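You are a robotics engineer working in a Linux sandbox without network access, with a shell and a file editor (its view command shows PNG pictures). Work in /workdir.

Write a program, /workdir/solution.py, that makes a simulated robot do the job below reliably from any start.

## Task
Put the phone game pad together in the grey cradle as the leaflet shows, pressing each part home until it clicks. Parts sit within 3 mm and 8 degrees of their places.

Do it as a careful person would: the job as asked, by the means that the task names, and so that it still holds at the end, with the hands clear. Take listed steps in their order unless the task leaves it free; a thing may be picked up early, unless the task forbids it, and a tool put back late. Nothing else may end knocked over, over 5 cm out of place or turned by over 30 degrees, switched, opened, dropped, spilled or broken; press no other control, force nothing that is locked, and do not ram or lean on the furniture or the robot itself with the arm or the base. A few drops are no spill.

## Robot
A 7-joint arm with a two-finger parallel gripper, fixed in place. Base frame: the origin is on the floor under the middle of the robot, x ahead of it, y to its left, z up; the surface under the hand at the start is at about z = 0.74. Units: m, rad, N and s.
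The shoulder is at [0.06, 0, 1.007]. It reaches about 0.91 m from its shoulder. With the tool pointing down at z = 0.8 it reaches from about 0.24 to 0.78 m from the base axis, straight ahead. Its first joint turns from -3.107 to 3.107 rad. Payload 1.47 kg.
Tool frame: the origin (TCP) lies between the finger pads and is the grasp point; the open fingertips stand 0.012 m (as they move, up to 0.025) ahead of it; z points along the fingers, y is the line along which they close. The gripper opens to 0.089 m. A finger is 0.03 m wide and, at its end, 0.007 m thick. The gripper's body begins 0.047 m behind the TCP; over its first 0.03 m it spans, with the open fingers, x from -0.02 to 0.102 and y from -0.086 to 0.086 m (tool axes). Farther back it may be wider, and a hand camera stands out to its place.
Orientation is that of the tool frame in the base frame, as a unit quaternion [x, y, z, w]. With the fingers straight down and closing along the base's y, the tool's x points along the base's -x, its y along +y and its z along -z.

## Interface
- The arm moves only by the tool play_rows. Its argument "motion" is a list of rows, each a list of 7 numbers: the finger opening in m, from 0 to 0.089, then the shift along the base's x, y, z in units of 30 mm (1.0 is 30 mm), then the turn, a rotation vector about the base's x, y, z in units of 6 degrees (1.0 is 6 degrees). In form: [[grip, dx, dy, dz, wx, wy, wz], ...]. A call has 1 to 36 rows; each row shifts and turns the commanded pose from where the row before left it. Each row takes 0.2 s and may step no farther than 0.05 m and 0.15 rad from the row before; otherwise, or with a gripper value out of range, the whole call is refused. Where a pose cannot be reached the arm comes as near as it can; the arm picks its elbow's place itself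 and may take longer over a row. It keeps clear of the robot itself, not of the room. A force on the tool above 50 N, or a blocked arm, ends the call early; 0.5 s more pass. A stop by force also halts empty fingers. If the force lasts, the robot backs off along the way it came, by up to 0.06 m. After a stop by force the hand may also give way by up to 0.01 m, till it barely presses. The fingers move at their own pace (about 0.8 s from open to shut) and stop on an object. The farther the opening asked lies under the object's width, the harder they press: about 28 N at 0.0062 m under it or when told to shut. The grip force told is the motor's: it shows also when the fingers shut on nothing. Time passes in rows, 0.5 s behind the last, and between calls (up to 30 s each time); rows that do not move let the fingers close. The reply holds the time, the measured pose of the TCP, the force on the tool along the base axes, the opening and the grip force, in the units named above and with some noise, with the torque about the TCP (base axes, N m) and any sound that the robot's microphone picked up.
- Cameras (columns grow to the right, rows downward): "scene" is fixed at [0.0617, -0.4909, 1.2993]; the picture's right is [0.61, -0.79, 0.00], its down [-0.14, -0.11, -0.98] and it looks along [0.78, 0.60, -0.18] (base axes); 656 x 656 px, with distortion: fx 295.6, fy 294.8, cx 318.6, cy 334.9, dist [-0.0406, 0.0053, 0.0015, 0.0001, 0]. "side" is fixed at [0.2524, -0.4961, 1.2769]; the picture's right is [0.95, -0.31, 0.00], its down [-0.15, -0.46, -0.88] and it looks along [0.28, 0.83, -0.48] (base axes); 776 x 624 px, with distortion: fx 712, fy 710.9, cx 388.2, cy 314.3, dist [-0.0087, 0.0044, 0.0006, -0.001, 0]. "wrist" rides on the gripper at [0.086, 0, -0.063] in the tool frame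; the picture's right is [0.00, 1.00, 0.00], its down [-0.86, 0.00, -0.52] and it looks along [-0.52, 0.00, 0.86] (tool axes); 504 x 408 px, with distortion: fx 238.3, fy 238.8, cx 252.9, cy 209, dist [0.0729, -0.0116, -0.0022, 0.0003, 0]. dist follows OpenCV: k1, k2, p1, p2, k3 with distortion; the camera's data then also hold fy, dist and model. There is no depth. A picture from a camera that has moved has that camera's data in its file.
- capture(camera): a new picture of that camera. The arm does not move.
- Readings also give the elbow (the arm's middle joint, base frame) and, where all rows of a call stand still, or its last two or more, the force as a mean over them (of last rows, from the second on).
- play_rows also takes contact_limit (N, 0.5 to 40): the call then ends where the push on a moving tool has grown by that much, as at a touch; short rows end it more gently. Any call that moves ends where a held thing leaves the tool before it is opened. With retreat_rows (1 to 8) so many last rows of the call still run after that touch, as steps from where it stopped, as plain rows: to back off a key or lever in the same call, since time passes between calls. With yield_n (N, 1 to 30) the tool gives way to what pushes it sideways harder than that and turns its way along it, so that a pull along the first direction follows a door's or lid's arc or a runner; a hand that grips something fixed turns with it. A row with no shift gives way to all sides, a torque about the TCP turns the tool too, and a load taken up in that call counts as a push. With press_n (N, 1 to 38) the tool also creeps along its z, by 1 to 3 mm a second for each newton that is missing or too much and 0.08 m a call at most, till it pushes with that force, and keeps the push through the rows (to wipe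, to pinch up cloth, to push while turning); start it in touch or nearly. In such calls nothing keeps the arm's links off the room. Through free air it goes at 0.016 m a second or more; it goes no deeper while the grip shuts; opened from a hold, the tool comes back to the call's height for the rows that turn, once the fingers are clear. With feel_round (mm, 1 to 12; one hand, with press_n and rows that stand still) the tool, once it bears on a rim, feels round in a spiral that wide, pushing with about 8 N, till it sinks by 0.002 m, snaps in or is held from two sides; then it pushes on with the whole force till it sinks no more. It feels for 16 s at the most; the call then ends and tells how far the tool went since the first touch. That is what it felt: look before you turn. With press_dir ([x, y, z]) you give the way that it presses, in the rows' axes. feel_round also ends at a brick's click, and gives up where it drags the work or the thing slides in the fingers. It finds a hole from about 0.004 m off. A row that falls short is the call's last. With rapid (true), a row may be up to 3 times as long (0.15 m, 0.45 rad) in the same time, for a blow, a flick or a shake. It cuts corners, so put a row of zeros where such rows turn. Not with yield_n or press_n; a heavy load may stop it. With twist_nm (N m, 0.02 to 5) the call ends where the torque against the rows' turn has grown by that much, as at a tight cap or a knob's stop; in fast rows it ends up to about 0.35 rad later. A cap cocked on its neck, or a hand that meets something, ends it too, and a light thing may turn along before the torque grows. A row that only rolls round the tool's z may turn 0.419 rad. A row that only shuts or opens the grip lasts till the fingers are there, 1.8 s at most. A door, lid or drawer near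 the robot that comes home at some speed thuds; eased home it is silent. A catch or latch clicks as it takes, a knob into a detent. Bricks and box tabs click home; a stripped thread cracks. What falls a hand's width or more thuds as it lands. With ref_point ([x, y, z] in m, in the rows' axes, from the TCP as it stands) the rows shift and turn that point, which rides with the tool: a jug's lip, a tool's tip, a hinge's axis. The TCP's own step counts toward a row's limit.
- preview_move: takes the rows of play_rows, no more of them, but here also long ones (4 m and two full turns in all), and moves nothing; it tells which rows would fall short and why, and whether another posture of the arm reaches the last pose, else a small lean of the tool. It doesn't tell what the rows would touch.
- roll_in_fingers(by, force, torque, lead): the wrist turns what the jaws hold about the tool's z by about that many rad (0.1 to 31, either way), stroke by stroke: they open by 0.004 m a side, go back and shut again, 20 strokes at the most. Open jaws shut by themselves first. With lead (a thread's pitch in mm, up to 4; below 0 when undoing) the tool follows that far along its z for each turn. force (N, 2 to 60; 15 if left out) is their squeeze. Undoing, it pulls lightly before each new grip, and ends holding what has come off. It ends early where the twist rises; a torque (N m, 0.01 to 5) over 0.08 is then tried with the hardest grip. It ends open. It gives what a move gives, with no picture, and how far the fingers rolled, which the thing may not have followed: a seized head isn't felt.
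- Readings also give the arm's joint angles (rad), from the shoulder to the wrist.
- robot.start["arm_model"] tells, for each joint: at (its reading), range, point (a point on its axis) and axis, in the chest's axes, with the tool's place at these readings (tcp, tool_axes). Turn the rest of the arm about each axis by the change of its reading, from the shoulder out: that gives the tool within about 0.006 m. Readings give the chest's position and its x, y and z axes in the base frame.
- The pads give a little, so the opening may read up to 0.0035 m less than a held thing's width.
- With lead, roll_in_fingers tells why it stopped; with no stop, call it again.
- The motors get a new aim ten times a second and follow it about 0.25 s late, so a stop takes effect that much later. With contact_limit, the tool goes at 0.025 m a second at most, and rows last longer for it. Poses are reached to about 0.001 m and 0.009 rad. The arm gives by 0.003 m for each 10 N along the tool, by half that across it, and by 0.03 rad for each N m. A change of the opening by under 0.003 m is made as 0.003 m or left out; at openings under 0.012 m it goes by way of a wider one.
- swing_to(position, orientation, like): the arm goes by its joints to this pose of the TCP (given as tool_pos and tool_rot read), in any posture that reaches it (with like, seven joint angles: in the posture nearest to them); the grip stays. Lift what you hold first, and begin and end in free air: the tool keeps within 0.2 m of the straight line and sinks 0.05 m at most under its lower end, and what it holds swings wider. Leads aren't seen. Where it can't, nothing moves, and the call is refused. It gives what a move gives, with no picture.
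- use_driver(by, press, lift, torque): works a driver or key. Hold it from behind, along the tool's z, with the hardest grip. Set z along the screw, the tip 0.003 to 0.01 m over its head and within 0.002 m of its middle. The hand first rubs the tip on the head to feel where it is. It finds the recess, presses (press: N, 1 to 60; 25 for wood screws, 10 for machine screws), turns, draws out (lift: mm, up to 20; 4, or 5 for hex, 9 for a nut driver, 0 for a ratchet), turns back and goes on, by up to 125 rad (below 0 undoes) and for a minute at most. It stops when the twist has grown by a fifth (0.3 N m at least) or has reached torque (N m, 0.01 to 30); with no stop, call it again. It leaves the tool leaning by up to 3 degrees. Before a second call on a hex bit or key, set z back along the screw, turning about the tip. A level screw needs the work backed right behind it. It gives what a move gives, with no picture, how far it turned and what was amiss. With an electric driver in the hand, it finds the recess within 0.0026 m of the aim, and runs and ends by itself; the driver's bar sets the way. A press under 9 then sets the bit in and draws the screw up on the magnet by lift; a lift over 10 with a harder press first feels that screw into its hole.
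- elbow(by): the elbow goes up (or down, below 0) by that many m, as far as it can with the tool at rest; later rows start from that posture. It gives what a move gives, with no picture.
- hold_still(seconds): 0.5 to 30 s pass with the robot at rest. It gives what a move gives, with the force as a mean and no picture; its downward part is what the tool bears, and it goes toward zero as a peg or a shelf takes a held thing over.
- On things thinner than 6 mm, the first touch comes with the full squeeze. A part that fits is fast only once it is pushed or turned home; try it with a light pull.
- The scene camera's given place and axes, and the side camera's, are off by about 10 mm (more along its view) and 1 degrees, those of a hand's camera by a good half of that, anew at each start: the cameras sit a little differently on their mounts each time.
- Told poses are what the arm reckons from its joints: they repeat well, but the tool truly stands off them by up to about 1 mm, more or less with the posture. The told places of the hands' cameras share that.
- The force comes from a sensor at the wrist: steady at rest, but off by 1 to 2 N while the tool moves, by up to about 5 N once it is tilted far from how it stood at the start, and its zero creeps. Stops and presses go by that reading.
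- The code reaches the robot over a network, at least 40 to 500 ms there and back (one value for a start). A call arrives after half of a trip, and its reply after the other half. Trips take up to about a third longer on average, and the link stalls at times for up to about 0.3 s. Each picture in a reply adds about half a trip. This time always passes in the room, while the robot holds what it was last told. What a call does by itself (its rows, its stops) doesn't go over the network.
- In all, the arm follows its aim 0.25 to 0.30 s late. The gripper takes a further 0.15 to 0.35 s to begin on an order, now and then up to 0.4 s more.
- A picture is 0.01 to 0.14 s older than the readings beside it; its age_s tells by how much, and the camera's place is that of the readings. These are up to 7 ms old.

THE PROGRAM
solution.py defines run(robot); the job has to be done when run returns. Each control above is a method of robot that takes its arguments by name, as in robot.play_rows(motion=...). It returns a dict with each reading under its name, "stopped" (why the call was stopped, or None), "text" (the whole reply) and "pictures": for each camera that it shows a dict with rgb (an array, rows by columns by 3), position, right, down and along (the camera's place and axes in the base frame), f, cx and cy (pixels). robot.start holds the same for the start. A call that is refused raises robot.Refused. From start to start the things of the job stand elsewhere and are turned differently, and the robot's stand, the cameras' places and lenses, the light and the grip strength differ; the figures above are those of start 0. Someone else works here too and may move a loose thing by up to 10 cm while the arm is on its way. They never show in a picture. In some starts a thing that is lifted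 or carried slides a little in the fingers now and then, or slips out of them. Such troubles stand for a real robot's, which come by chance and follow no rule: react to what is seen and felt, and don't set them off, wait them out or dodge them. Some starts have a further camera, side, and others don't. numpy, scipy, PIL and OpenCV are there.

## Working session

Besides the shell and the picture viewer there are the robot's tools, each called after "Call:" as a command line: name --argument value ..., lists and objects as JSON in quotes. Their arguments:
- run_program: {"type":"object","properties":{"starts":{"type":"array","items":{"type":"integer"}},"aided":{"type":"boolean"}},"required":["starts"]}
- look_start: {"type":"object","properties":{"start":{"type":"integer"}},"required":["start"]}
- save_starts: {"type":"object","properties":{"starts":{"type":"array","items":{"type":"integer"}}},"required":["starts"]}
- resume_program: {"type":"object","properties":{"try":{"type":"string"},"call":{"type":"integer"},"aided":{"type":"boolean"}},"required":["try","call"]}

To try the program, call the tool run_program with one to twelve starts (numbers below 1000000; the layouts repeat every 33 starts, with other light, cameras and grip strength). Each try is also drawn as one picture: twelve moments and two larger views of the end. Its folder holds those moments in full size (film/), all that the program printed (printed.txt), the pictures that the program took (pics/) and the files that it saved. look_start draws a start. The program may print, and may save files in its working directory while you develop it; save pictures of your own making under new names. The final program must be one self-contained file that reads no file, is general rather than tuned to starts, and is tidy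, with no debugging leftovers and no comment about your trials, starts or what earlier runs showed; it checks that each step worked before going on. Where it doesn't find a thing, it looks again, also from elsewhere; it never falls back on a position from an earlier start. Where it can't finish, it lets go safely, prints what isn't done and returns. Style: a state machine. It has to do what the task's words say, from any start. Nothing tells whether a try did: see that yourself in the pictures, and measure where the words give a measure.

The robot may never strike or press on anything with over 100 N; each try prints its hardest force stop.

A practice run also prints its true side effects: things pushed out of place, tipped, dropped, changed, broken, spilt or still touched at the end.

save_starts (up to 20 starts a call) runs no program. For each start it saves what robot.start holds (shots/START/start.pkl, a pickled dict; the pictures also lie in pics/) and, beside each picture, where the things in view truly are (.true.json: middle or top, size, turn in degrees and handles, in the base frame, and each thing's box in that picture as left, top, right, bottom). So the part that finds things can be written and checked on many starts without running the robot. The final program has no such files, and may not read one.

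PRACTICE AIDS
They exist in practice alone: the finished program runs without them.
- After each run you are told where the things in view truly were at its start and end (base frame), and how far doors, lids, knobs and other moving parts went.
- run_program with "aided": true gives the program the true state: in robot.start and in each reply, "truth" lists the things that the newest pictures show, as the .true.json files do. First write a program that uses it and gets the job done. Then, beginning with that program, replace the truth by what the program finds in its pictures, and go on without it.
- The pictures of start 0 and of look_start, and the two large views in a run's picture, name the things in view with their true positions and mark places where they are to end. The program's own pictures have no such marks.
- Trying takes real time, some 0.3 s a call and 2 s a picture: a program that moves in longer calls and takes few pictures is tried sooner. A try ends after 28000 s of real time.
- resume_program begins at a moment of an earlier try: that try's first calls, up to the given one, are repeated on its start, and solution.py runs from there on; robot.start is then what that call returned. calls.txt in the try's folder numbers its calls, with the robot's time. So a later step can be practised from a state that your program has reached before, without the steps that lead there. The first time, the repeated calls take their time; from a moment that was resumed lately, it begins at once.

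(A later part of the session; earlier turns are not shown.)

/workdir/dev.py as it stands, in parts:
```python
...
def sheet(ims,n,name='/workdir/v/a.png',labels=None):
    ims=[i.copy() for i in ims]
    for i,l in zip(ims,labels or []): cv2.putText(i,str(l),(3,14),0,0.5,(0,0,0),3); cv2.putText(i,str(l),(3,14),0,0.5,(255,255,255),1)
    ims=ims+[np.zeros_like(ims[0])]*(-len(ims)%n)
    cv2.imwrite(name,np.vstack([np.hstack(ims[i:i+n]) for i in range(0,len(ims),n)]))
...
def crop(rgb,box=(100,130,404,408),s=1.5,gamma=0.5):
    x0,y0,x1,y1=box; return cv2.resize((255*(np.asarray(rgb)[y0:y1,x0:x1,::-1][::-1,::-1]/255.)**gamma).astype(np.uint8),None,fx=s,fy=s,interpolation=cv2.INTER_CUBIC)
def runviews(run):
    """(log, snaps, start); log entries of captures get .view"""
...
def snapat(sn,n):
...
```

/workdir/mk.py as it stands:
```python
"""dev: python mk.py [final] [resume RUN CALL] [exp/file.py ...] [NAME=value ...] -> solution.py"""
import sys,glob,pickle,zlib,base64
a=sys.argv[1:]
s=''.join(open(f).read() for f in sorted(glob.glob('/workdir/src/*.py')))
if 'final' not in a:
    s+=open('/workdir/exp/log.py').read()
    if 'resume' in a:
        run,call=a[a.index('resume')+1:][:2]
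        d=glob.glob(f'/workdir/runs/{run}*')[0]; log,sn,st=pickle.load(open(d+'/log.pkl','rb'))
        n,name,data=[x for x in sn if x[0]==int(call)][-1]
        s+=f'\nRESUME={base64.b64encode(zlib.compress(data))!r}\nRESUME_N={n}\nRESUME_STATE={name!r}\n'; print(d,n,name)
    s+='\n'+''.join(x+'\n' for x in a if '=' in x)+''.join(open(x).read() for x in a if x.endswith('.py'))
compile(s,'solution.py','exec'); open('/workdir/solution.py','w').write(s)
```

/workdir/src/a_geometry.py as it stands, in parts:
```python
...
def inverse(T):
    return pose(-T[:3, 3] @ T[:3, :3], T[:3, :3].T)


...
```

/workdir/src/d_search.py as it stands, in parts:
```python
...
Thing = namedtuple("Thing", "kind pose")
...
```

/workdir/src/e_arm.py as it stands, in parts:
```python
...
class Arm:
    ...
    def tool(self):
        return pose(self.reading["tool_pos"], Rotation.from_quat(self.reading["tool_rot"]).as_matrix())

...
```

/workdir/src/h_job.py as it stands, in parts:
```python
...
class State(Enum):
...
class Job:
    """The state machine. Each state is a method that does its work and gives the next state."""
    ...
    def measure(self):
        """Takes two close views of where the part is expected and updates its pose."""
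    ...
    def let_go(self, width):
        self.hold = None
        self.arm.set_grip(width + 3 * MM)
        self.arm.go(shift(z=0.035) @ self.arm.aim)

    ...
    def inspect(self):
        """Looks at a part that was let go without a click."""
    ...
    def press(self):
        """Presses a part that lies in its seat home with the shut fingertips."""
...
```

Call:
run_program --starts '[3,29]' --aided true

```text
start 3: the program ran to its end; ended at 276 s after 127 calls; force stops 0; side effects: none; picture: runs/015_start3/film.png
truly, at the start (base frame, m): pad shell middle [0.671, 0.005, 0.754], turned -102.0 degrees; pouch cell middle [0.59, -0.248, 0.756], turned -86.0 degrees; rumble motor middle [0.46, -0.074, 0.745], turned 79.0 degrees; rumble motor middle [0.439, 0.014, 0.745], turned -33.0 degrees; pad circuit board middle [0.693, 0.207, 0.754], turned -86.0 degrees; stick module middle [0.542, -0.188, 0.752], turned -106.0 degrees; stick module middle [0.385, -0.179, 0.748], turned 109.0 degrees; pad cover middle [0.686, -0.216, 0.753], turned -81.0 degrees; steering key middle [0.416, 0.114, 0.746], turned -124.0 degrees; red button middle [0.633, -0.343, 0.745], turned -173.0 degrees; orange button middle [0.376, 0.215, 0.746], turned -180.0 degrees; teal button middle [0.396, 0.279, 0.746], turned -59.0 degrees; purple button middle [0.609, 0.237, 0.75], turned 177.0 degrees; white button middle [0.49, -0.012, 0.746], turned 48.0 degrees; thumb cap middle [0.483, 0.32, 0.752], turned -177.0 degrees; thumb cap middle [0.587, 0.129, 0.749], turned -179.0 degrees
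truly, at the end (base frame, m): pad shell middle [0.55, 0.02, 0.762], turned -90.0 degrees; pouch cell middle [0.59, -0.248, 0.756], turned -86.0 degrees; rumble motor middle [0.46, -0.074, 0.745], turned 79.0 degrees; rumble motor middle [0.55, 0.073, 0.761], turned -88.0 degrees; pad circuit board middle [0.693, 0.207, 0.754], turned -86.0 degrees; stick module middle [0.542, -0.188, 0.752], turned -106.0 degrees; stick module middle [0.385, -0.179, 0.748], turned 109.0 degrees; pad cover middle [0.686, -0.216, 0.753], turned -81.0 degrees; steering key middle [0.416, 0.114, 0.746], turned -124.0 degrees; red button middle [0.633, -0.343, 0.745], turned -173.0 degrees; orange button middle [0.376, 0.215, 0.746], turned -180.0 degrees; teal button middle [0.396, 0.279, 0.746], turned -59.0 degrees; purple button middle [0.609, 0.237, 0.75], turned 177.0 degrees; white button middle [0.49, -0.012, 0.746], turned 48.0 degrees; thumb cap middle [0.483, 0.32, 0.752], turned -177.0 degrees; thumb cap middle [0.587, 0.129, 0.749], turned -179.0 degrees
seat (motor): it did not go in
seat (motor): it did not go in
seat (motor): it did not go in
Not done: motor, motor, cell, board, stick module, stick module, cover, red button, steering key, orange button, teal button, white button, purple button, thumb cap, thumb cap, phone clip
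calls 127 t 276 cpu 73

start 29: the program ran to its end; ended at 245 s after 99 calls; force stops 0; side effects: none; picture: runs/015_start29/film.png
truly, at the start (base frame, m): pad shell middle [0.685, 0.061, 0.754], turned -158.0 degrees; pouch cell middle [0.59, -0.248, 0.756], turned -86.0 degrees; rumble motor middle [0.35, -0.166, 0.745], turned 156.0 degrees; rumble motor middle [0.423, -0.265, 0.745], turned 140.0 degrees; pad circuit board middle [0.7, 0.205, 0.754], turned -87.0 degrees; stick module middle [0.363, -0.096, 0.748], turned 107.0 degrees; stick module middle [0.58, -0.164, 0.752], turned 130.0 degrees; pad cover middle [0.712, -0.101, 0.753], turned -77.0 degrees; steering key middle [0.455, 0.04, 0.746], turned -123.0 degrees; red button middle [0.647, -0.343, 0.745], turned 130.0 degrees; orange button middle [0.654, 0.362, 0.746], turned -165.0 degrees; teal button middle [0.335, 0.252, 0.746], turned -119.0 degrees; purple button middle [0.696, 0.348, 0.746], turned 109.0 degrees; white button middle [0.452, 0.121, 0.746], turned -71.0 degrees; thumb cap middle [0.595, 0.256, 0.753], turned -97.0 degrees; thumb cap middle [0.443, 0.215, 0.749], turned -81.0 degrees
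truly, at the end (base frame, m): pad shell middle [0.55, 0.02, 0.762], turned -90.0 degrees; pouch cell middle [0.59, -0.248, 0.756], turned -86.0 degrees; rumble motor middle [0.35, -0.166, 0.745], turned 156.0 degrees; rumble motor middle [0.423, -0.265, 0.745], turned 140.0 degrees; pad circuit board middle [0.7, 0.205, 0.754], turned -87.0 degrees; stick module middle [0.363, -0.096, 0.748], turned 107.0 degrees; stick module middle [0.58, -0.164, 0.752], turned 130.0 degrees; pad cover middle [0.712, -0.101, 0.753], turned -77.0 degrees; steering key middle [0.455, 0.04, 0.746], turned -123.0 degrees; red button middle [0.647, -0.343, 0.745], turned 130.0 degrees; orange button middle [0.654, 0.362, 0.746], turned -165.0 degrees; teal button middle [0.335, 0.252, 0.746], turned -119.0 degrees; purple button middle [0.696, 0.348, 0.746], turned 109.0 degrees; white button middle [0.452, 0.121, 0.746], turned -71.0 degrees; thumb cap middle [0.595, 0.256, 0.753], turned -97.0 degrees; thumb cap middle [0.443, 0.215, 0.749], turned -81.0 degrees
carry (motor): it found no way there; nothing moved
carry (motor): it found no way there; nothing moved
carry (motor): it found no way there; nothing moved
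Not done: motor, motor, cell, board, stick module, stick module, cover, red button, steering key, orange button, teal button, white button, purple button, thumb cap, thumb cap, phone clip
calls 96 t 245 cpu 72
```

```bash
cd /workdir; sed -n '/INSPECT 0/,$p' runs/015_start3/trace.txt | cut -c1-150; echo; sed -n '/LOCATE 1/,$p' runs/015_start29/trace.txt | cut -c1-150 | head -24
```

```text
[70 t158] INSPECT 0 shell
[74 t164]     examine [ 0.4 -0.3 12.4] y0.2 t0.7 0.58
[74 t164] ADVANCE 0 shell
[74 t164] LOCATE 1 motor
[78 t175]     refine [   5.6 -111.1    0.2] y-122.8 t0.0 1.44
[78 t175]     fit ['motor'] [-0.04 -0.05  0.  ] [-0.  0.  0.] 0.88
[78 t175]   at [   5.5 -111.2    0. ] y-122.8 t0.0 plan home w24/32 l-25>-25 [11.1  0.  10.6] cpu5
[78 t175] PICK 1 motor
[80 t187]     fit ['motor'] [-0.27  0.2  -0.  ] [ 0.  -0.  -0.2] 0.88
[81 t189]     {}  F [-0.2 -0.2  0.1] w 0.0321  
[82 t190]     {'contact_limit': 8}  F [-0.3  0.   0.1] w 0.0321  
[83 t192]     {'contact_limit': 4}  F [-0.4  0.   0.2] w 0.0321  
[84 t193]     {}  F [-0.   0.   0.3] w 0.0239  
[85 t193] CARRY 1 motor
[87 t197]     fit ['motor'] [-0.15  0.09 -0.  ] [-0.   0.   0.3] 0.64
[87 t197]     fit ['cradle'] [ 0.05  0.5  -0.  ] [-0.  0.  0.] 0.84
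[87 t197]     fit ['shell'] [-0.15  0.07 -0.  ] [ 0.  -0.  -0.1] 0.44
[87 t197] SEAT 1 motor
[88 t198]     {} [ 0.1 -0.9 19.6] F [-0.1 -0.1 -0. ] w 0.0239  
[89 t201]     {'contact_limit': 2} [-0.  -0.5  1.7] F [-0.3  0.2  0.1] w 0.0239 stopped in row 12: lim was asked; the commanded pose now lies on the r
[90 t203]     {'press_n': 5, 'yield_n': 1.5} [ 0.1 -0.4  1.5] F [-0.3 -0.6  5.4] w 0.0239  
[91 t204]     {'press_n': 10, 'yield_n': 1.5} [0.3 0.5 1.4] F [-0.2 -0.5 10.8] w 0.0239  
[92 t206]     {'press_n': 16, 'yield_n': 1.5} [0.2 0.4 1.3] F [-0.2 -0.2 12.6] w 0.0239  
[93 t208]     {'press_n': 24, 'yield_n': 1.5} [0.2 0.6 1.3] F [ 3.5 -6.6 34.3] w 0.0239  
[94 t210]     {'press_n': 32, 'yield_n': 1.5} [0.1 0.6 1.3] F [-1.5 -2.3 28.7] w 0.0239  
[95 t211]     {} [ 0.5 -1.5  8.7] F [-1.1  7.5  1.5] w 0.0239  
[95 t211]   !! Setback('it did not go in')
[95 t211] RECOVER 1 motor
[95 t211] CARRY 1 motor
[98 t215]   swing [-0.   0.3  0.   2.1  0.6  0.9 -2. ] held
[100 t216]     fit ['motor'] [-0.08  0.02 -0.  ] [-0.   0.   0.4] 0.68
[100 t216]     fit ['cradle'] [-0.03  0.41 -0.  ] [ 0.  -0.  -0.1] 0.77
[100 t216]     fit ['shell'] [-0.49  0.06 -0.  ] [-0.  0.  0.] 0.43
[100 t216] SEAT 1 motor
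[101 t217]     {} [-0.4 -0.1 19.9] F [-0.  -0.2  0. ] w 0.0239  
[102 t220]     {'contact_limit': 2} [-0.1  0.2  1.3] F [ 0.3 -0.1  0.2] w 0.0239 stopped in row 13: lim was asked; the commanded pose now lies on the 
[103 t237]     {'press_n': 10, 'feel_round': 2.5} [ 0.4 -1.7  1.8] F [1.6 2.4 7.9] w 0.0239  
[104 t239]     {'press_n': 5, 'yield_n': 1.5} [ 0.6 -1.5  1.8] F [1.3 0.6 4.9] w 0.0239  
[105 t241]     {'press_n': 10, 'yield_n': 1.5} [ 0.5 -1.4  1.8] F [ 0.3 -0.7  9.3] w 0.0239  
[106 t242]     {'press_n': 16, 'yield_n': 1.5} [ 0.1 -0.8  1.6] F [-0.2  0.2 15.2] w 0.0239  
[107 t244]     {'press_n': 24, 'yield_n': 1.5} [ 0.3 -0.7  1.5] F [ 0.4 -2.2 25.2] w 0.0239  
[108 t246]     {'press_n': 32, 'yield_n': 1.5} [ 0.5 -0.2  1.3] F [-3.8  2.6 22.6] w 0.0239  
[109 t246]     {} [ 0.  -2.2  6.5] F [-0.1  9.5  0.8] w 0.0239  
[109 t246]   !! Setback('it did not go in')
[109 t246] RECOVER 1 motor
[109 t246] CARRY 1 motor
[112 t250]   swing [-0.   0.3  0.   2.1  0.6  0.9 -2. ] held
[114 t251]     fit ['motor'] [ 0.1  -0.02  0.  ] [ 0.  -0.  -1.2] 0.64
[114 t251]     fit ['cradle'] [ 0.04  0.46 -0.  ] [ 0.  -0.  -0.1] 0.76
[114 t251]     fit ['shell'] [-0.26  0.31 -0.  ] [ 0.  -0.  -0.1] 0.35
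[114 t251] SEAT 1 motor
[115 t252]     {} [-0.2  0.6 21. ] F [-0.  -0.2  0. ] w 0.0239  
[116 t255]     {'contact_limit': 2} [-0.   0.7  1.7] F [0.1 0.1 0.3] w 0.0239 stopped in row 12: lim was asked; the commanded pose now lies on the r 
[117 t263]     {'press_n': 10, 'feel_round': 2.5} [ 1.  -1.6  1.7] F [-0.4  0.   1.1] w 0.0239 stopped in row 5: it sank and bears again, or is held f
[118 t265]     {'press_n': 5, 'yield_n': 1.5} [ 1.1 -0.7  1.6] F [-0.4 -1.7  6.3] w 0.0239  
[119 t266]     {'press_n': 10, 'yield_n': 1.5} [ 1.1 -0.7  1.5] F [-0.5 -2.  10.2] w 0.0239  
[120 t268]     {'press_n': 16, 'yield_n': 1.5} [ 1.1 -0.8  1.5] F [-0.8 -1.9 15.3] w 0.0239  
[121 t270]     {'press_n': 24, 'yield_n': 1.5} [ 1.1 -0.6  1.4] F [-2.5 -0.3 18.8] w 0.0239  
[122 t271]     {'press_n': 32, 'yield_n': 1.5} [ 1.1 -0.6  1.3] F [ 2.7 -5.  38.1] w 0.0239  
[123 t272]     {} [ 0.2 -2.4  6.5] F [-0.1  8.   1.2] w 0.0239  
[123 t272]   !! Setback('it did not go in')
[123 t272] RECOVER 1 motor
[123 t272] FINISH 1 motor
[124 t273]     {'contact_limit': 2}  F [-0.2  1.9 -0.3] w 0.0239 stopped in row 3: lim was asked; the commanded pose now lies on the ro 

[72 t181] LOCATE 1 motor
[76 t194]     refine [ 184.9 -200.7   -0.2] y-113.7 t0.0 1.6
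[76 t194]     fit ['motor'] [ 0.02  0.02 -0.  ] [-0.  0. -0.] 0.93
[76 t194]   at [ 184.9 -200.7   -0.1] y-113.8 t0.0 plan home w24/32 l25>25 [-11.1   0.   10.6] cpu5
[76 t194] PICK 1 motor
[79 t211]     {}  F [-1.2 -1.2  1.1] w 0.057  
[80 t215]   swing [ 0.  -0.2 -0.7  2.9 -1.2 -0.1 -0.2] 
[81 t217]   swing [-0.2 -0.2 -0.4  3.  -0.3 -0.1  1.2] 
[82 t220]   swing [-0.3 -0.3 -0.1  3.   0.5 -0.   2.6] 
[84 t221]     fit ['motor'] [ 1.04  1.19 -0.  ] [-0.   0.  -0.4] 0.93
[85 t223]     {}  F [-1.  -0.6  1.4] w 0.0318  
[86 t225]     {'contact_limit': 8}  F [-0.7 -0.6  1.2] w 0.0318  
[87 t227]     {'contact_limit': 4}  F [-0.8 -0.2  1.3] w 0.0318  
[88 t228]     {}  F [-0.7 -0.4  1.2] w 0.0241  
[89 t228] CARRY 1 motor
[90 t231]   !! Refused('it found no way there; nothing moved')
[90 t231] RECOVER 1 motor
[90 t231] CARRY 1 motor
[91 t233]   !! Refused('it found no way there; nothing moved')
[91 t233] RECOVER 1 motor
[91 t233] CARRY 1 motor
[92 t234]   !! Refused('it found no way there; nothing moved')
[92 t234] RECOVER 1 motor
[92 t234] FINISH 1 motor
```

```bash
cd /workdir && sed -n '/^1 motor/,/^3 cell/p' runs/009_start19/printed.txt | cut -c1-140; cat > /tmp/a.py <<'E'
exec(open('/workdir/dev.py').read())
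log,sn,st=runviews('015_start3'); V=[e['view'] for e in log if 'view' in e and e['n']>72]
J=snapat(sn,87); print(inverse(J.pad)@J.socket@J.hold)
sheet([crop(v.rgb,(130,130,380,408),2,0.45) for v in V[2:8]],3,labels=[v.n for v in V[2:8]])
E
python /tmp/a.py
```

```text
1 motor
   shut [ 0.1 -0.2  0.5] F [-0.6 -0.2 -0.1] w 0.0239  
   held [-0.17 -0.18 -0.08] y -0.28 0.54 0.68
   cradle [-0.06  0.06 -0.  ] -0.1 0.82
   off 1.8 [-0.2  0.9  3.1] F [-0.7 -1.  -1. ] w 0.0239 stopped in row 7: the force on the tool changed by as much a 
   off 0 [0.1 0.7 3.5] F [-0.6  0.4 -1.1] w 0.0239 stopped in row 7: the force on the tool changed by as much a 
   press 5 [0.5 0.1 1.4] F [-0.1 -0.3  3. ] w 0.0239  
   press 10 [0.6 0.2 1.2] F [-0.  -1.   8.9] w 0.0239  
   press 16 [ 0.5  0.  -0.6] F [-1.1 -1.2 15.6] w 0.0239  snap
   open [ 0.5 -0.1 -0.4] F [-0.7  0.3 -0.9] w 0.0268  
   truth [-52.1   0.8  20. ] -90.0 0 [0.754, 0.765]
2 motor
   shut [ 0.3 -0.1  0.2] F [ 0.8 -0.4  0.6] w 0.0239  
   held [-0.44  0.57 -0.2 ] y 0.73 -0.01 0.79
   cradle [ 0.53 -0.32 -0.  ] -0.18 0.89
   off 1.8 [0.1 1.9 3.6] F [ 0.6 -0.8  1. ] w 0.0239 stopped in row 7: the force on the tool changed by as much a 
   off 0 [-0.2  0.1  1.6] F [ 0.6 -0.5  1. ] w 0.0239 stopped in row 8: the force on the tool changed by as much a 
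   press 5 [-0.3  0.9  1.3] F [ 0.3 -2.7  6.8] w 0.0239  
   press 10 [-0.2  0.8  1.2] F [ 0.7 -1.6  9.2] w 0.0239  
   press 16 [ 0.2 -0.1  0.1] F [ 0.3 -2.8 14.7] w 0.0239  snap
   open [ 0.  -0.3  0.3] F [ 0.7 -0.5  0.9] w 0.0268  
   truth [53.9  0.6 20. ] -90.0 0 [0.754, 0.765]
3 cell
[[-0.9065  0.0017 -0.4222 -0.0528]
 [ 0.0016  1.      0.0006  0.    ]
 [ 0.4222 -0.0001 -0.9065  0.0466]
 [ 0.      0.      0.      1.    ]]
```

View /workdir/v/a.png

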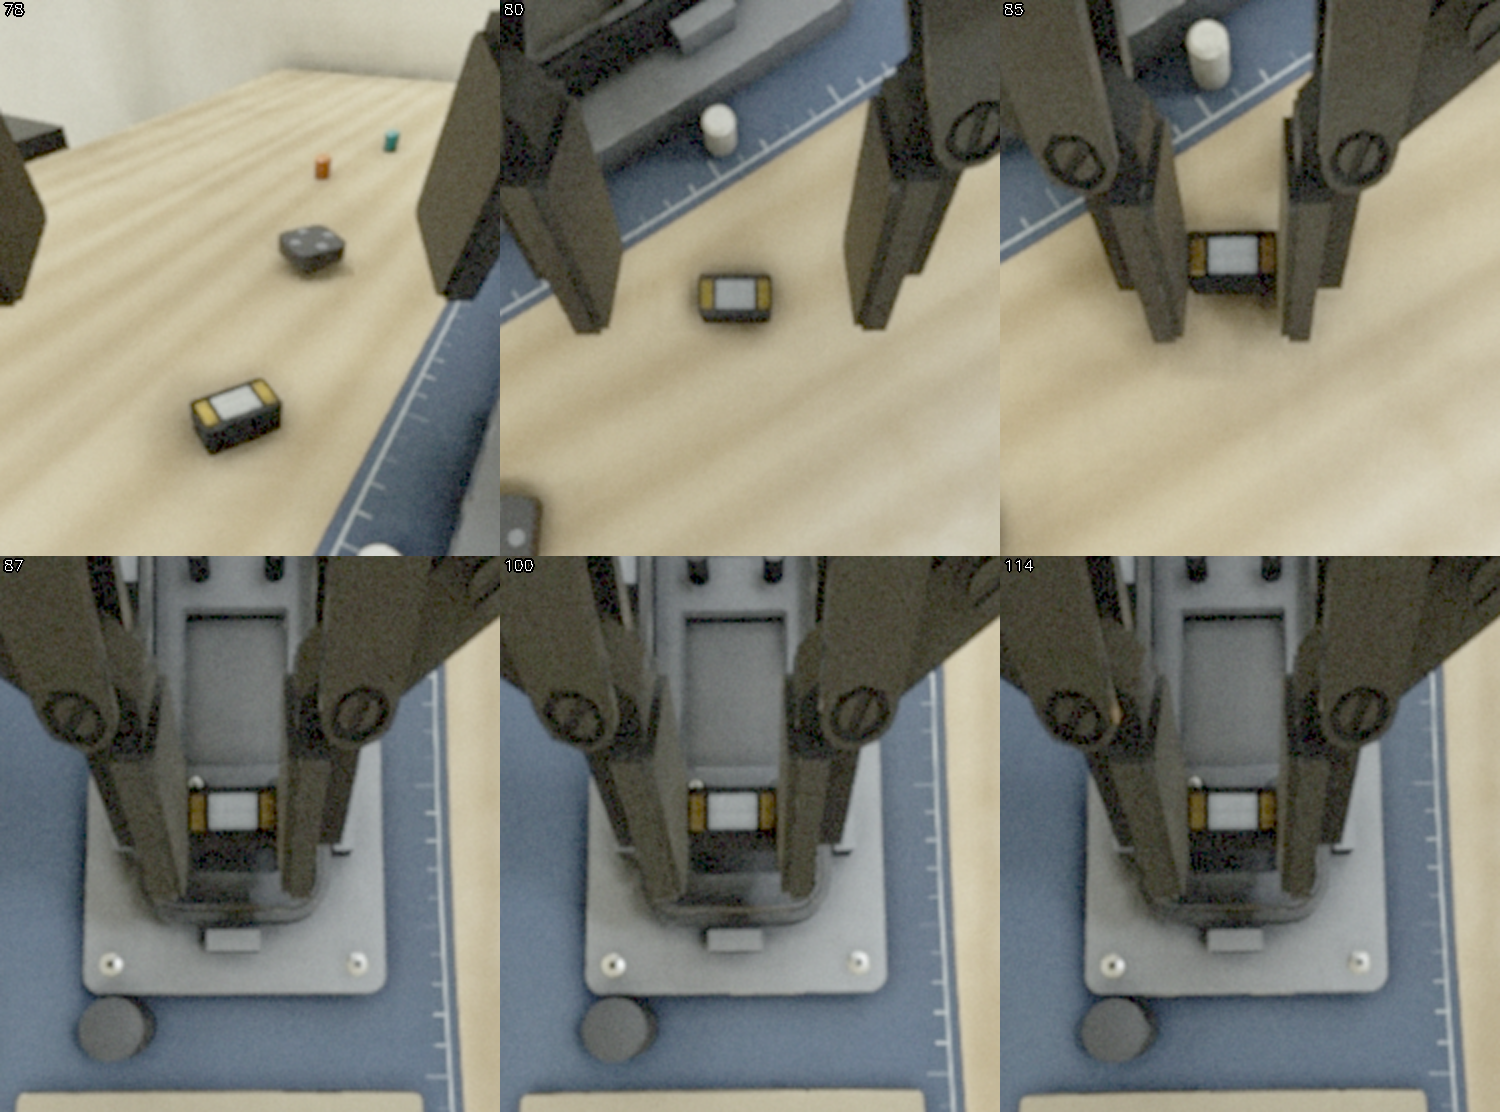

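```bash
cd /workdir && cat > exp/x1.py <<'E'

def _x(self):
    arm=self.arm; self.state='seat'; arm.aim=arm.tool
    arm.press(1,yield_n=1); arm.press(1,yield_n=1)
    self.part=Thing(self.kind,arm.tool@inverse(self.hold)); self.let_go(self.plan.grasp.width)
    self.inspect(); self.press(); self.measure()
    return State.DONE
Job.seat=_x
E
python mk.py resume 015_start3 87 exp/x1.py MOST_SETBACKS=-2
```

```text
/workdir/runs/015_start3 87 seat
```

Call:
resume_program --try "015_start3" --call 94 --aided true

```text
start 3: the program ran to its end; ended at 243 s after 17 calls; force stops 0; side effects: none; picture: runs/016_start3/film.png
truly, at the start (base frame, m): pad shell middle [0.671, 0.005, 0.754], turned -102.0 degrees; pouch cell middle [0.59, -0.248, 0.756], turned -86.0 degrees; rumble motor middle [0.46, -0.074, 0.745], turned 79.0 degrees; rumble motor middle [0.439, 0.014, 0.745], turned -33.0 degrees; pad circuit board middle [0.693, 0.207, 0.754], turned -86.0 degrees; stick module middle [0.542, -0.188, 0.752], turned -106.0 degrees; stick module middle [0.385, -0.179, 0.748], turned 109.0 degrees; pad cover middle [0.686, -0.216, 0.753], turned -81.0 degrees; steering key middle [0.416, 0.114, 0.746], turned -124.0 degrees; red button middle [0.633, -0.343, 0.745], turned -173.0 degrees; orange button middle [0.376, 0.215, 0.746], turned -180.0 degrees; teal button middle [0.396, 0.279, 0.746], turned -59.0 degrees; purple button middle [0.609, 0.237, 0.75], turned 177.0 degrees; white button middle [0.49, -0.012, 0.746], turned 48.0 degrees; thumb cap middle [0.483, 0.32, 0.752], turned -177.0 degrees; thumb cap middle [0.587, 0.129, 0.749], turned -179.0 degrees
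truly, at the end (base frame, m): pad shell middle [0.55, 0.02, 0.762], turned -90.0 degrees; pouch cell middle [0.59, -0.248, 0.756], turned -86.0 degrees; rumble motor middle [0.46, -0.074, 0.745], turned 79.0 degrees; rumble motor middle [0.55, 0.073, 0.76], turned -90.0 degrees; pad circuit board middle [0.693, 0.207, 0.754], turned -86.0 degrees; stick module middle [0.542, -0.188, 0.752], turned -106.0 degrees; stick module middle [0.385, -0.179, 0.748], turned 109.0 degrees; pad cover middle [0.686, -0.216, 0.753], turned -81.0 degrees; steering key middle [0.416, 0.114, 0.746], turned -124.0 degrees; red button middle [0.633, -0.343, 0.745], turned -173.0 degrees; orange button middle [0.376, 0.215, 0.746], turned -180.0 degrees; teal button middle [0.396, 0.279, 0.746], turned -59.0 degrees; purple button middle [0.609, 0.237, 0.75], turned 177.0 degrees; white button middle [0.49, -0.012, 0.746], turned 48.0 degrees; thumb cap middle [0.483, 0.32, 0.752], turned -177.0 degrees; thumb cap middle [0.587, 0.129, 0.749], turned -179.0 degrees
Not done: motor, motor, cell, board, stick module, stick module, cover, red button, steering key, orange button, teal button, white button, purple button, thumb cap, thumb cap, phone clip
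calls 104 t 242 cpu 5
```

```bash
cd /workdir && cat runs/016_start3/trace.txt | cut -c1-150; cat > /tmp/a.py <<'E'
exec(open('/workdir/dev.py').read())
log,sn,st=runviews('016_start3'); V=[e['view'] for e in log if 'view' in e]
for v in V: print([ (t['centre'],t['yaw'],t['tilt'],t['foot_top_z']) for t in v.truth if 'motor' in t['name'] or 'shell' in t['name']])
E
python /tmp/a.py
```

```text
[88 t211]     {'press_n': 1, 'yield_n': 1} [-0.2 -0.7  1.6] F [0.6 0.1 4.4] w 0.0239  
[89 t213]     {'press_n': 1, 'yield_n': 1} [-0.7 -1.2  1.7] F [0.5 1.  0.5] w 0.0239  
[90 t214]     {} [-1.  -0.9 34.2] F [0.  0.1 0.1] w 0.0267  
[91 t215]     {} [-1.4 -1.  69.7] F [-0.  -0.1 -0.1] w 0.0267  
[91 t215] INSPECT 1 motor
[95 t222]     examine [-53.6  -0.6  15.5] y179.8 t1.6 0.84
[95 t222] PRESS 1 motor
[97 t230]     {'contact_limit': 2} [-0.8  0.  37.7] F [ 0.2 -0.   0.6] w 0.0 stopped in row 12: lim was asked; the commanded pose now lies on the r 
[98 t232]     {'press_n': 10, 'yield_n': 1.5} [-0.7  0.8 37.4] F [ 0.3 -0.6 10.4] w 0.0  
[99 t234]     {'press_n': 16, 'yield_n': 1.5} [-0.3  0.6 36.3] F [-0.1 -0.4 11.1] w 0.0  snap
[100 t234]     {} [-0.3 -3.6 55.9] F [ 0.1 -0.  -0.3] w 0.0  
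[104 t242]     examine [-53.4   0.2  14.3] y180.0 t3.4 0.81
[([0.55, 0.021, 0.762], -90.0, 0, [0.752, 0.772]), ([0.46, -0.074, 0.745], 79.0, 0, [0.74, 0.751]), ([0.549, 0.074, 0.761], -90.0, 0, [0.755, 0.766])]
[([0.55, 0.021, 0.762], -90.0, 0, [0.752, 0.772]), ([0.46, -0.074, 0.745], 79.0, 0, [0.74, 0.751]), ([0.549, 0.074, 0.761], -90.0, 0, [0.755, 0.766])]
[([0.55, 0.02, 0.762], -90.0, 0, [0.752, 0.772]), ([0.46, -0.074, 0.745], 79.0, 0, [0.74, 0.751]), ([0.55, 0.073, 0.76], -90.0, 0, [0.754, 0.765])]
[([0.55, 0.02, 0.762], -90.0, 0, [0.752, 0.772]), ([0.46, -0.074, 0.745], 79.0, 0, [0.74, 0.751]), ([0.55, 0.073, 0.76], -90.0, 0, [0.754, 0.765])]
```

```bash
cd /workdir && grep -m2 -A3 "commanded pose" runs/00[78]*/printed.txt | cut -c1-700 | head -12; python - <<'E'
import pickle
log,sn,st=pickle.load(open('/workdir/runs/015_start3/log.pkl','rb'))
print(set(k for e in log for k in e['reply'])); print(set(e['reply'].get('stopped') for e in log))
E
```

```text
runs/007_start19/printed.txt:   off 2.5 [0.24 2.27 7.21] F [-0.1 -0.9  0.3] w 0.058 stopped in row 4: the force on {"joints allow a turn about the tool's z of": [5.411, -1.92], 'stopped in row 4': "the force on the tool changed by as much as was asked; the commanded pose now lies on the row's line, as far along as the tool got"}
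runs/007_start19/printed.txt:   off 1.2 [-0.17  0.97  5.81] F [-0.1 -0.8  0.2] w 0.058 stopped in row 5: the force on {"joints allow a turn about the tool's z of": [5.411, -2.094], 'stopped in row 5': "the force on the tool changed by as much as was asked; the commanded pose now lies on the row's line, as far along as the tool got"}
runs/007_start19/printed.txt-   off 0.6 [-0.27  0.27  0.11] F [-0.1 -0.2  0.5] w 0.058 stopped in row 10: the force o {"joints allow a turn about the tool's z of": [5.411, -2.094], 'stopped in row 10': "the force on the tool changed by as much as was asked; the commanded pose now lies on the row's line, as far along as the tool got"}
runs/007_start19/printed.txt-   off 0 [ 0.33 -0.33 -0.09] F [0.  0.  0.7] w 0.058 stopped in row 9: the force on {"joints allow a turn about the tool's z of": [5.411, -2.094], 'stopped in row 9': "the force on the tool changed by as much as was asked; the commanded pose now lies on the row's line, as far along as the tool got"}
runs/007_start19/printed.txt-   press 8 [0.43 0.37 0.01] F [-0.5 -4.   8. ] w 0.058  {'mean force': [-2.97, 0.34, 7.37], "joints allow a turn about the tool's z of": [5.411, -2.094]}
{'opening', 't', 'stopped in row 13', 'chest position', 'joint angles', 'gripper_force', 'stopped in row 3', 'stopped in row 5', 'truth', 'chest axes', 'taken', 'tool_pos', 'elbow', 'moment', 'stopped', 'mean force', 'contact_force', 'the tool went since the first touch', "joints allow a turn about the tool's z of", 'tool_rot', 'stopped in row 12'}
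{None, 'stopped in row 5: it sank and bears again, or is held from two sides; the commanded pose is now the measured one', "stopped in row 13: the force on the tool changed by as much as was asked; the commanded pose now lies on the row's line, as far along as the tool got", "stopped in row 12: the force on the tool changed by as much as was asked; the commanded pose now lies on the row's line, as far along as the tool got", "stopped in row 3: the force on the tool changed by as much as was asked; the commanded pose now lies on the row's line, as far along as the tool got"}
```

```bash
cd /workdir && ls && wc -l src/*.py && cat mk.py && cat exp/log.py
```

```text
ba.py
bak
calib.pkl
cam.py
data.py
dev.py
ds.py
exp
explore_head.py
g1.py
g2.py
g3.py
g4.py
geo.py
he19.npy
kin.py
load.py
mk.py
pads.pkl
paints.pkl
par.sh
pics
runs
shots
solution.py
src
start0
t1.py
t10.py
t11.py
t12.py
t13.py
t2.py
t3.py
t4.py
t5.py
t6.py
t7.py
t8.py
t9.py
v
  211 src/a_geometry.py
  175 src/b_parts.py
  184 src/c_vision.py
  264 src/d_search.py
  169 src/e_arm.py
  160 src/f_bench.py
  201 src/g_plan.py
  339 src/h_job.py
 1703 total
"""dev: python mk.py [final] [resume RUN CALL] [exp/file.py ...] [NAME=value ...] -> solution.py"""
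import sys,glob,pickle,zlib,base64
a=sys.argv[1:]
s=''.join(open(f).read() for f in sorted(glob.glob('/workdir/src/*.py')))
if 'final' not in a:
    s+=open('/workdir/exp/log.py').read()
    if 'resume' in a:
        run,call=a[a.index('resume')+1:][:2]
        d=glob.glob(f'/workdir/runs/{run}*')[0]; log,sn,st=pickle.load(open(d+'/log.pkl','rb'))
        n,name,data=[x for x in sn if x[0]==int(call)][-1]
        s+=f'\nRESUME={base64.b64encode(zlib.compress(data))!r}\nRESUME_N={n}\nRESUME_STATE={name!r}\n'; print(d,n,name)
    s+='\n'+''.join(x+'\n' for x in a if '=' in x)+''.join(open(x).read() for x in a if x.endswith('.py'))
compile(s,'solution.py','exec'); open('/workdir/solution.py','w').write(s)


# ---- dev tail: logs calls, pictures and fits
import pickle, time, traceback, zlib
_LOG=[]; _TR=[]
def _t(*a): _TR.append(f'[{_R.n} t{_R.last["t"]:.0f}] '+' '.join(str(x) for x in a))
class _Proxy:
    def __init__(s,r): s.r=r; s.start=r.start; s.Refused=r.Refused; s.n=0; s.last=r.start
    def __getattr__(s,name):
        f=getattr(s.r,name)
        def call(**k):
            r=f(**k); s.n+=1; s.last=r if 't' in r else s.last
            e={kk:v for kk,v in r.items() if kk not in('pictures','text')}
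            pic=r['pictures'].get(k.get('camera')) if name=='capture' else None
            _LOG.append(dict(n=s.n,name=name,args={kk:(v if kk!='motion' else len(v)) for kk,v in k.items()},reply=e,pic=pic,state=_J.state,step=len(_J.seated),mount=_J.arm.mount))
            if name=='swing_to': _t('  swing',np.round(k['like'],1),'held' if _J.hold is not None else '')
            if name=='capture' or not(r['stopped'] or r.get('heard') or set(k)-{'motion'} or len(k['motion'])==1):
                if r.get('heard'): _t('    heard in capture',r['heard'])
            elif _J.state in('seat','press','set_down') or r.get('stopped') or r.get('heard') or (_J.state=='pick' and name=='play_rows'):
                d=''
                if _J.state in('seat','press') and _J.plan is not None:
                    tool=pose(r['tool_pos'],Rotation.from_quat(r['tool_rot']).as_matrix())
                    ref=_J.socket@_J.hold if _J.state=='seat' and _J.hold is not None else _J.seat_pose
                    d=((tool[:3,3]-ref[:3,3])@_J.pad[:3,:3]*1000).round(1)
                _t('   ',{kk:v for kk,v in k.items() if kk not in('motion','press_dir','position','orientation','like')},d,'F',(np.array(r['contact_force'])@(_J.pad if _J.pad is not None else np.eye(4))[:3,:3]).round(1),'w',r['opening'],(r['stopped'] or '').replace('the force on the tool changed by as much as','lim')[:70],r.get('heard',''))
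            return r
        return call
def _P(T): 
    L=inverse(_J.pad)@T; return f'{(L[:3,3]*1000).round(1)} y{yaw_of(L)/DEG:.1f} t{tilt_of(L)/DEG:.1f}'
def _wrap_state(name):
    f=getattr(Job,name)
    def g(self):
        self.state=name; t0=time.process_time(); _t(name.upper(),len(self.seated),self.kind.name)
        _SN.append((_R.n,name,pickle.dumps(_snap(self))))
        try: return f(self)
        except Exception as e:
            _t('  !!',repr(e)[:150]); raise
        finally:
            if name=='calibrate' and self.grey is not None: _t('  pad',self.pad[:3,3].round(4),round(yaw_of(self.pad)/DEG,2),'mount',(self.arm.mount[:3,3]*1000).round(1))
            if name=='locate' and self.plan and self.part:
                g_=self.plan.grasp; H=hold_of(g_); T2=self.plan.goal@H
                _t('  at',_P(self.part.pose),'plan','home' if self.plan.home else 'BENCH '+_P(self.plan.goal),f'w{g_.width*1000:.0f}/{g_.opening*1000:.0f} l{g_.lean/DEG:.0f}>{np.arctan2(-T2[2,0],-T2[2,2])/DEG:.0f}',(apply(H,(0,0,fingertip(g_.width)))*1000).round(1),f'cpu{time.process_time()-t0:.0f}')
    setattr(Job,name,g)
_KINDS={k.name:k for k in [*SEARCH_ORDER,CRADLE,LEAFLET,HOLDER]}; _SN=[]
def _snap(J):
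    def enc(v):
        if isinstance(v,Thing): return ('T',v.kind.name,v.pose)
        if isinstance(v,Plan): return ('P',{n:np.array(v.grasp[n]) for n in GRASP.names},v.goal,v.home)
        if isinstance(v,View): return None
        if isinstance(v,list): return [enc(x) for x in v if not isinstance(x,View)]
        return v
    return {k:enc(v) for k,v in J.__dict__.items() if k not in('robot','arm','pilot')},{k:v for k,v in J.arm.__dict__.items() if k not in('robot','reading','kinematics')}
def _unsnap(J,data):
    def dec(v):
        if isinstance(v,tuple) and v and isinstance(v[0],str) and v[0]=='T': return Thing(_KINDS[v[1]],v[2])
        if isinstance(v,tuple) and v and isinstance(v[0],str) and v[0]=='P':
            g=np.zeros(1,GRASP)
            for n in v[1]: g[n]=v[1][n]
            return Plan(g.view(np.recarray)[0],*v[2:])
        if isinstance(v,list): return [dec(x) for x in v]
        return v
    a,b=pickle.loads(data); J.__dict__.update({k:dec(v) for k,v in a.items()}); J.arm.__dict__.update(b)
for _s in State:
    if _s is not State.DONE: _wrap_state(_s.name.lower())
_fit=fit; _refine=refine; _find=find; _depth=[0]
def fit(solid,guess,views,*a,**k):
    f=_fit(solid,guess,views,*a,**k)
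    if not _depth[0] and _J.state not in('calibrate',):
        c=solid.centre; name=[n for n,kk in _KINDS.items() if kk.solid is solid]
        _t('    fit',name,((apply(f.pose,c)-apply(guess,c))@_J.pad[:3,:3]*1000).round(2),(rotation_between(guess,f.pose)@_J.pad[:3,:3]/DEG).round(1),round(f.support,2))
    return f
def refine(*a,**k):
    _depth[0]+=1
    try: f=_refine(*a,**k)
    finally: _depth[0]-=1
    _t('    refine',_P(f.pose),round(f.support,2)); return f
_examine=examine
def examine(*a,**k):
    _depth[0]+=1
    try: f=_examine(*a,**k)
    finally: _depth[0]-=1
    _t('    examine',_P(f.pose),round(f.support,2)); return f
def find(kind,*a,**k):
    m=_find(kind,*a,**k); _t('    find',kind.name,round(m.share,2),_P(m.pose)); return m
np.set_printoptions(suppress=True,linewidth=200)
def run(robot):
    global _R,_J
    _R=_Proxy(robot); _J=Job(_R); _J.state=''
    try:
        if 'RESUME' in globals():
            import base64
            _unsnap(_J,zlib.decompress(base64.b64decode(RESUME))); _R.n=RESUME_N; _J.run(State[RESUME_STATE.upper()])
        else: _J.run()
    except Exception: print(traceback.format_exc()[-1200:])
    finally:
        print('calls',_R.n,'t',round(_R.last['t']),'cpu',round(time.process_time()))
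        open('trace.txt','w').write('\n'.join(_TR)+'\n')
        pickle.dump((_LOG,_SN,{k:v for k,v in robot.start.items() if k!='pictures'}),open('log.pkl','wb'))
```

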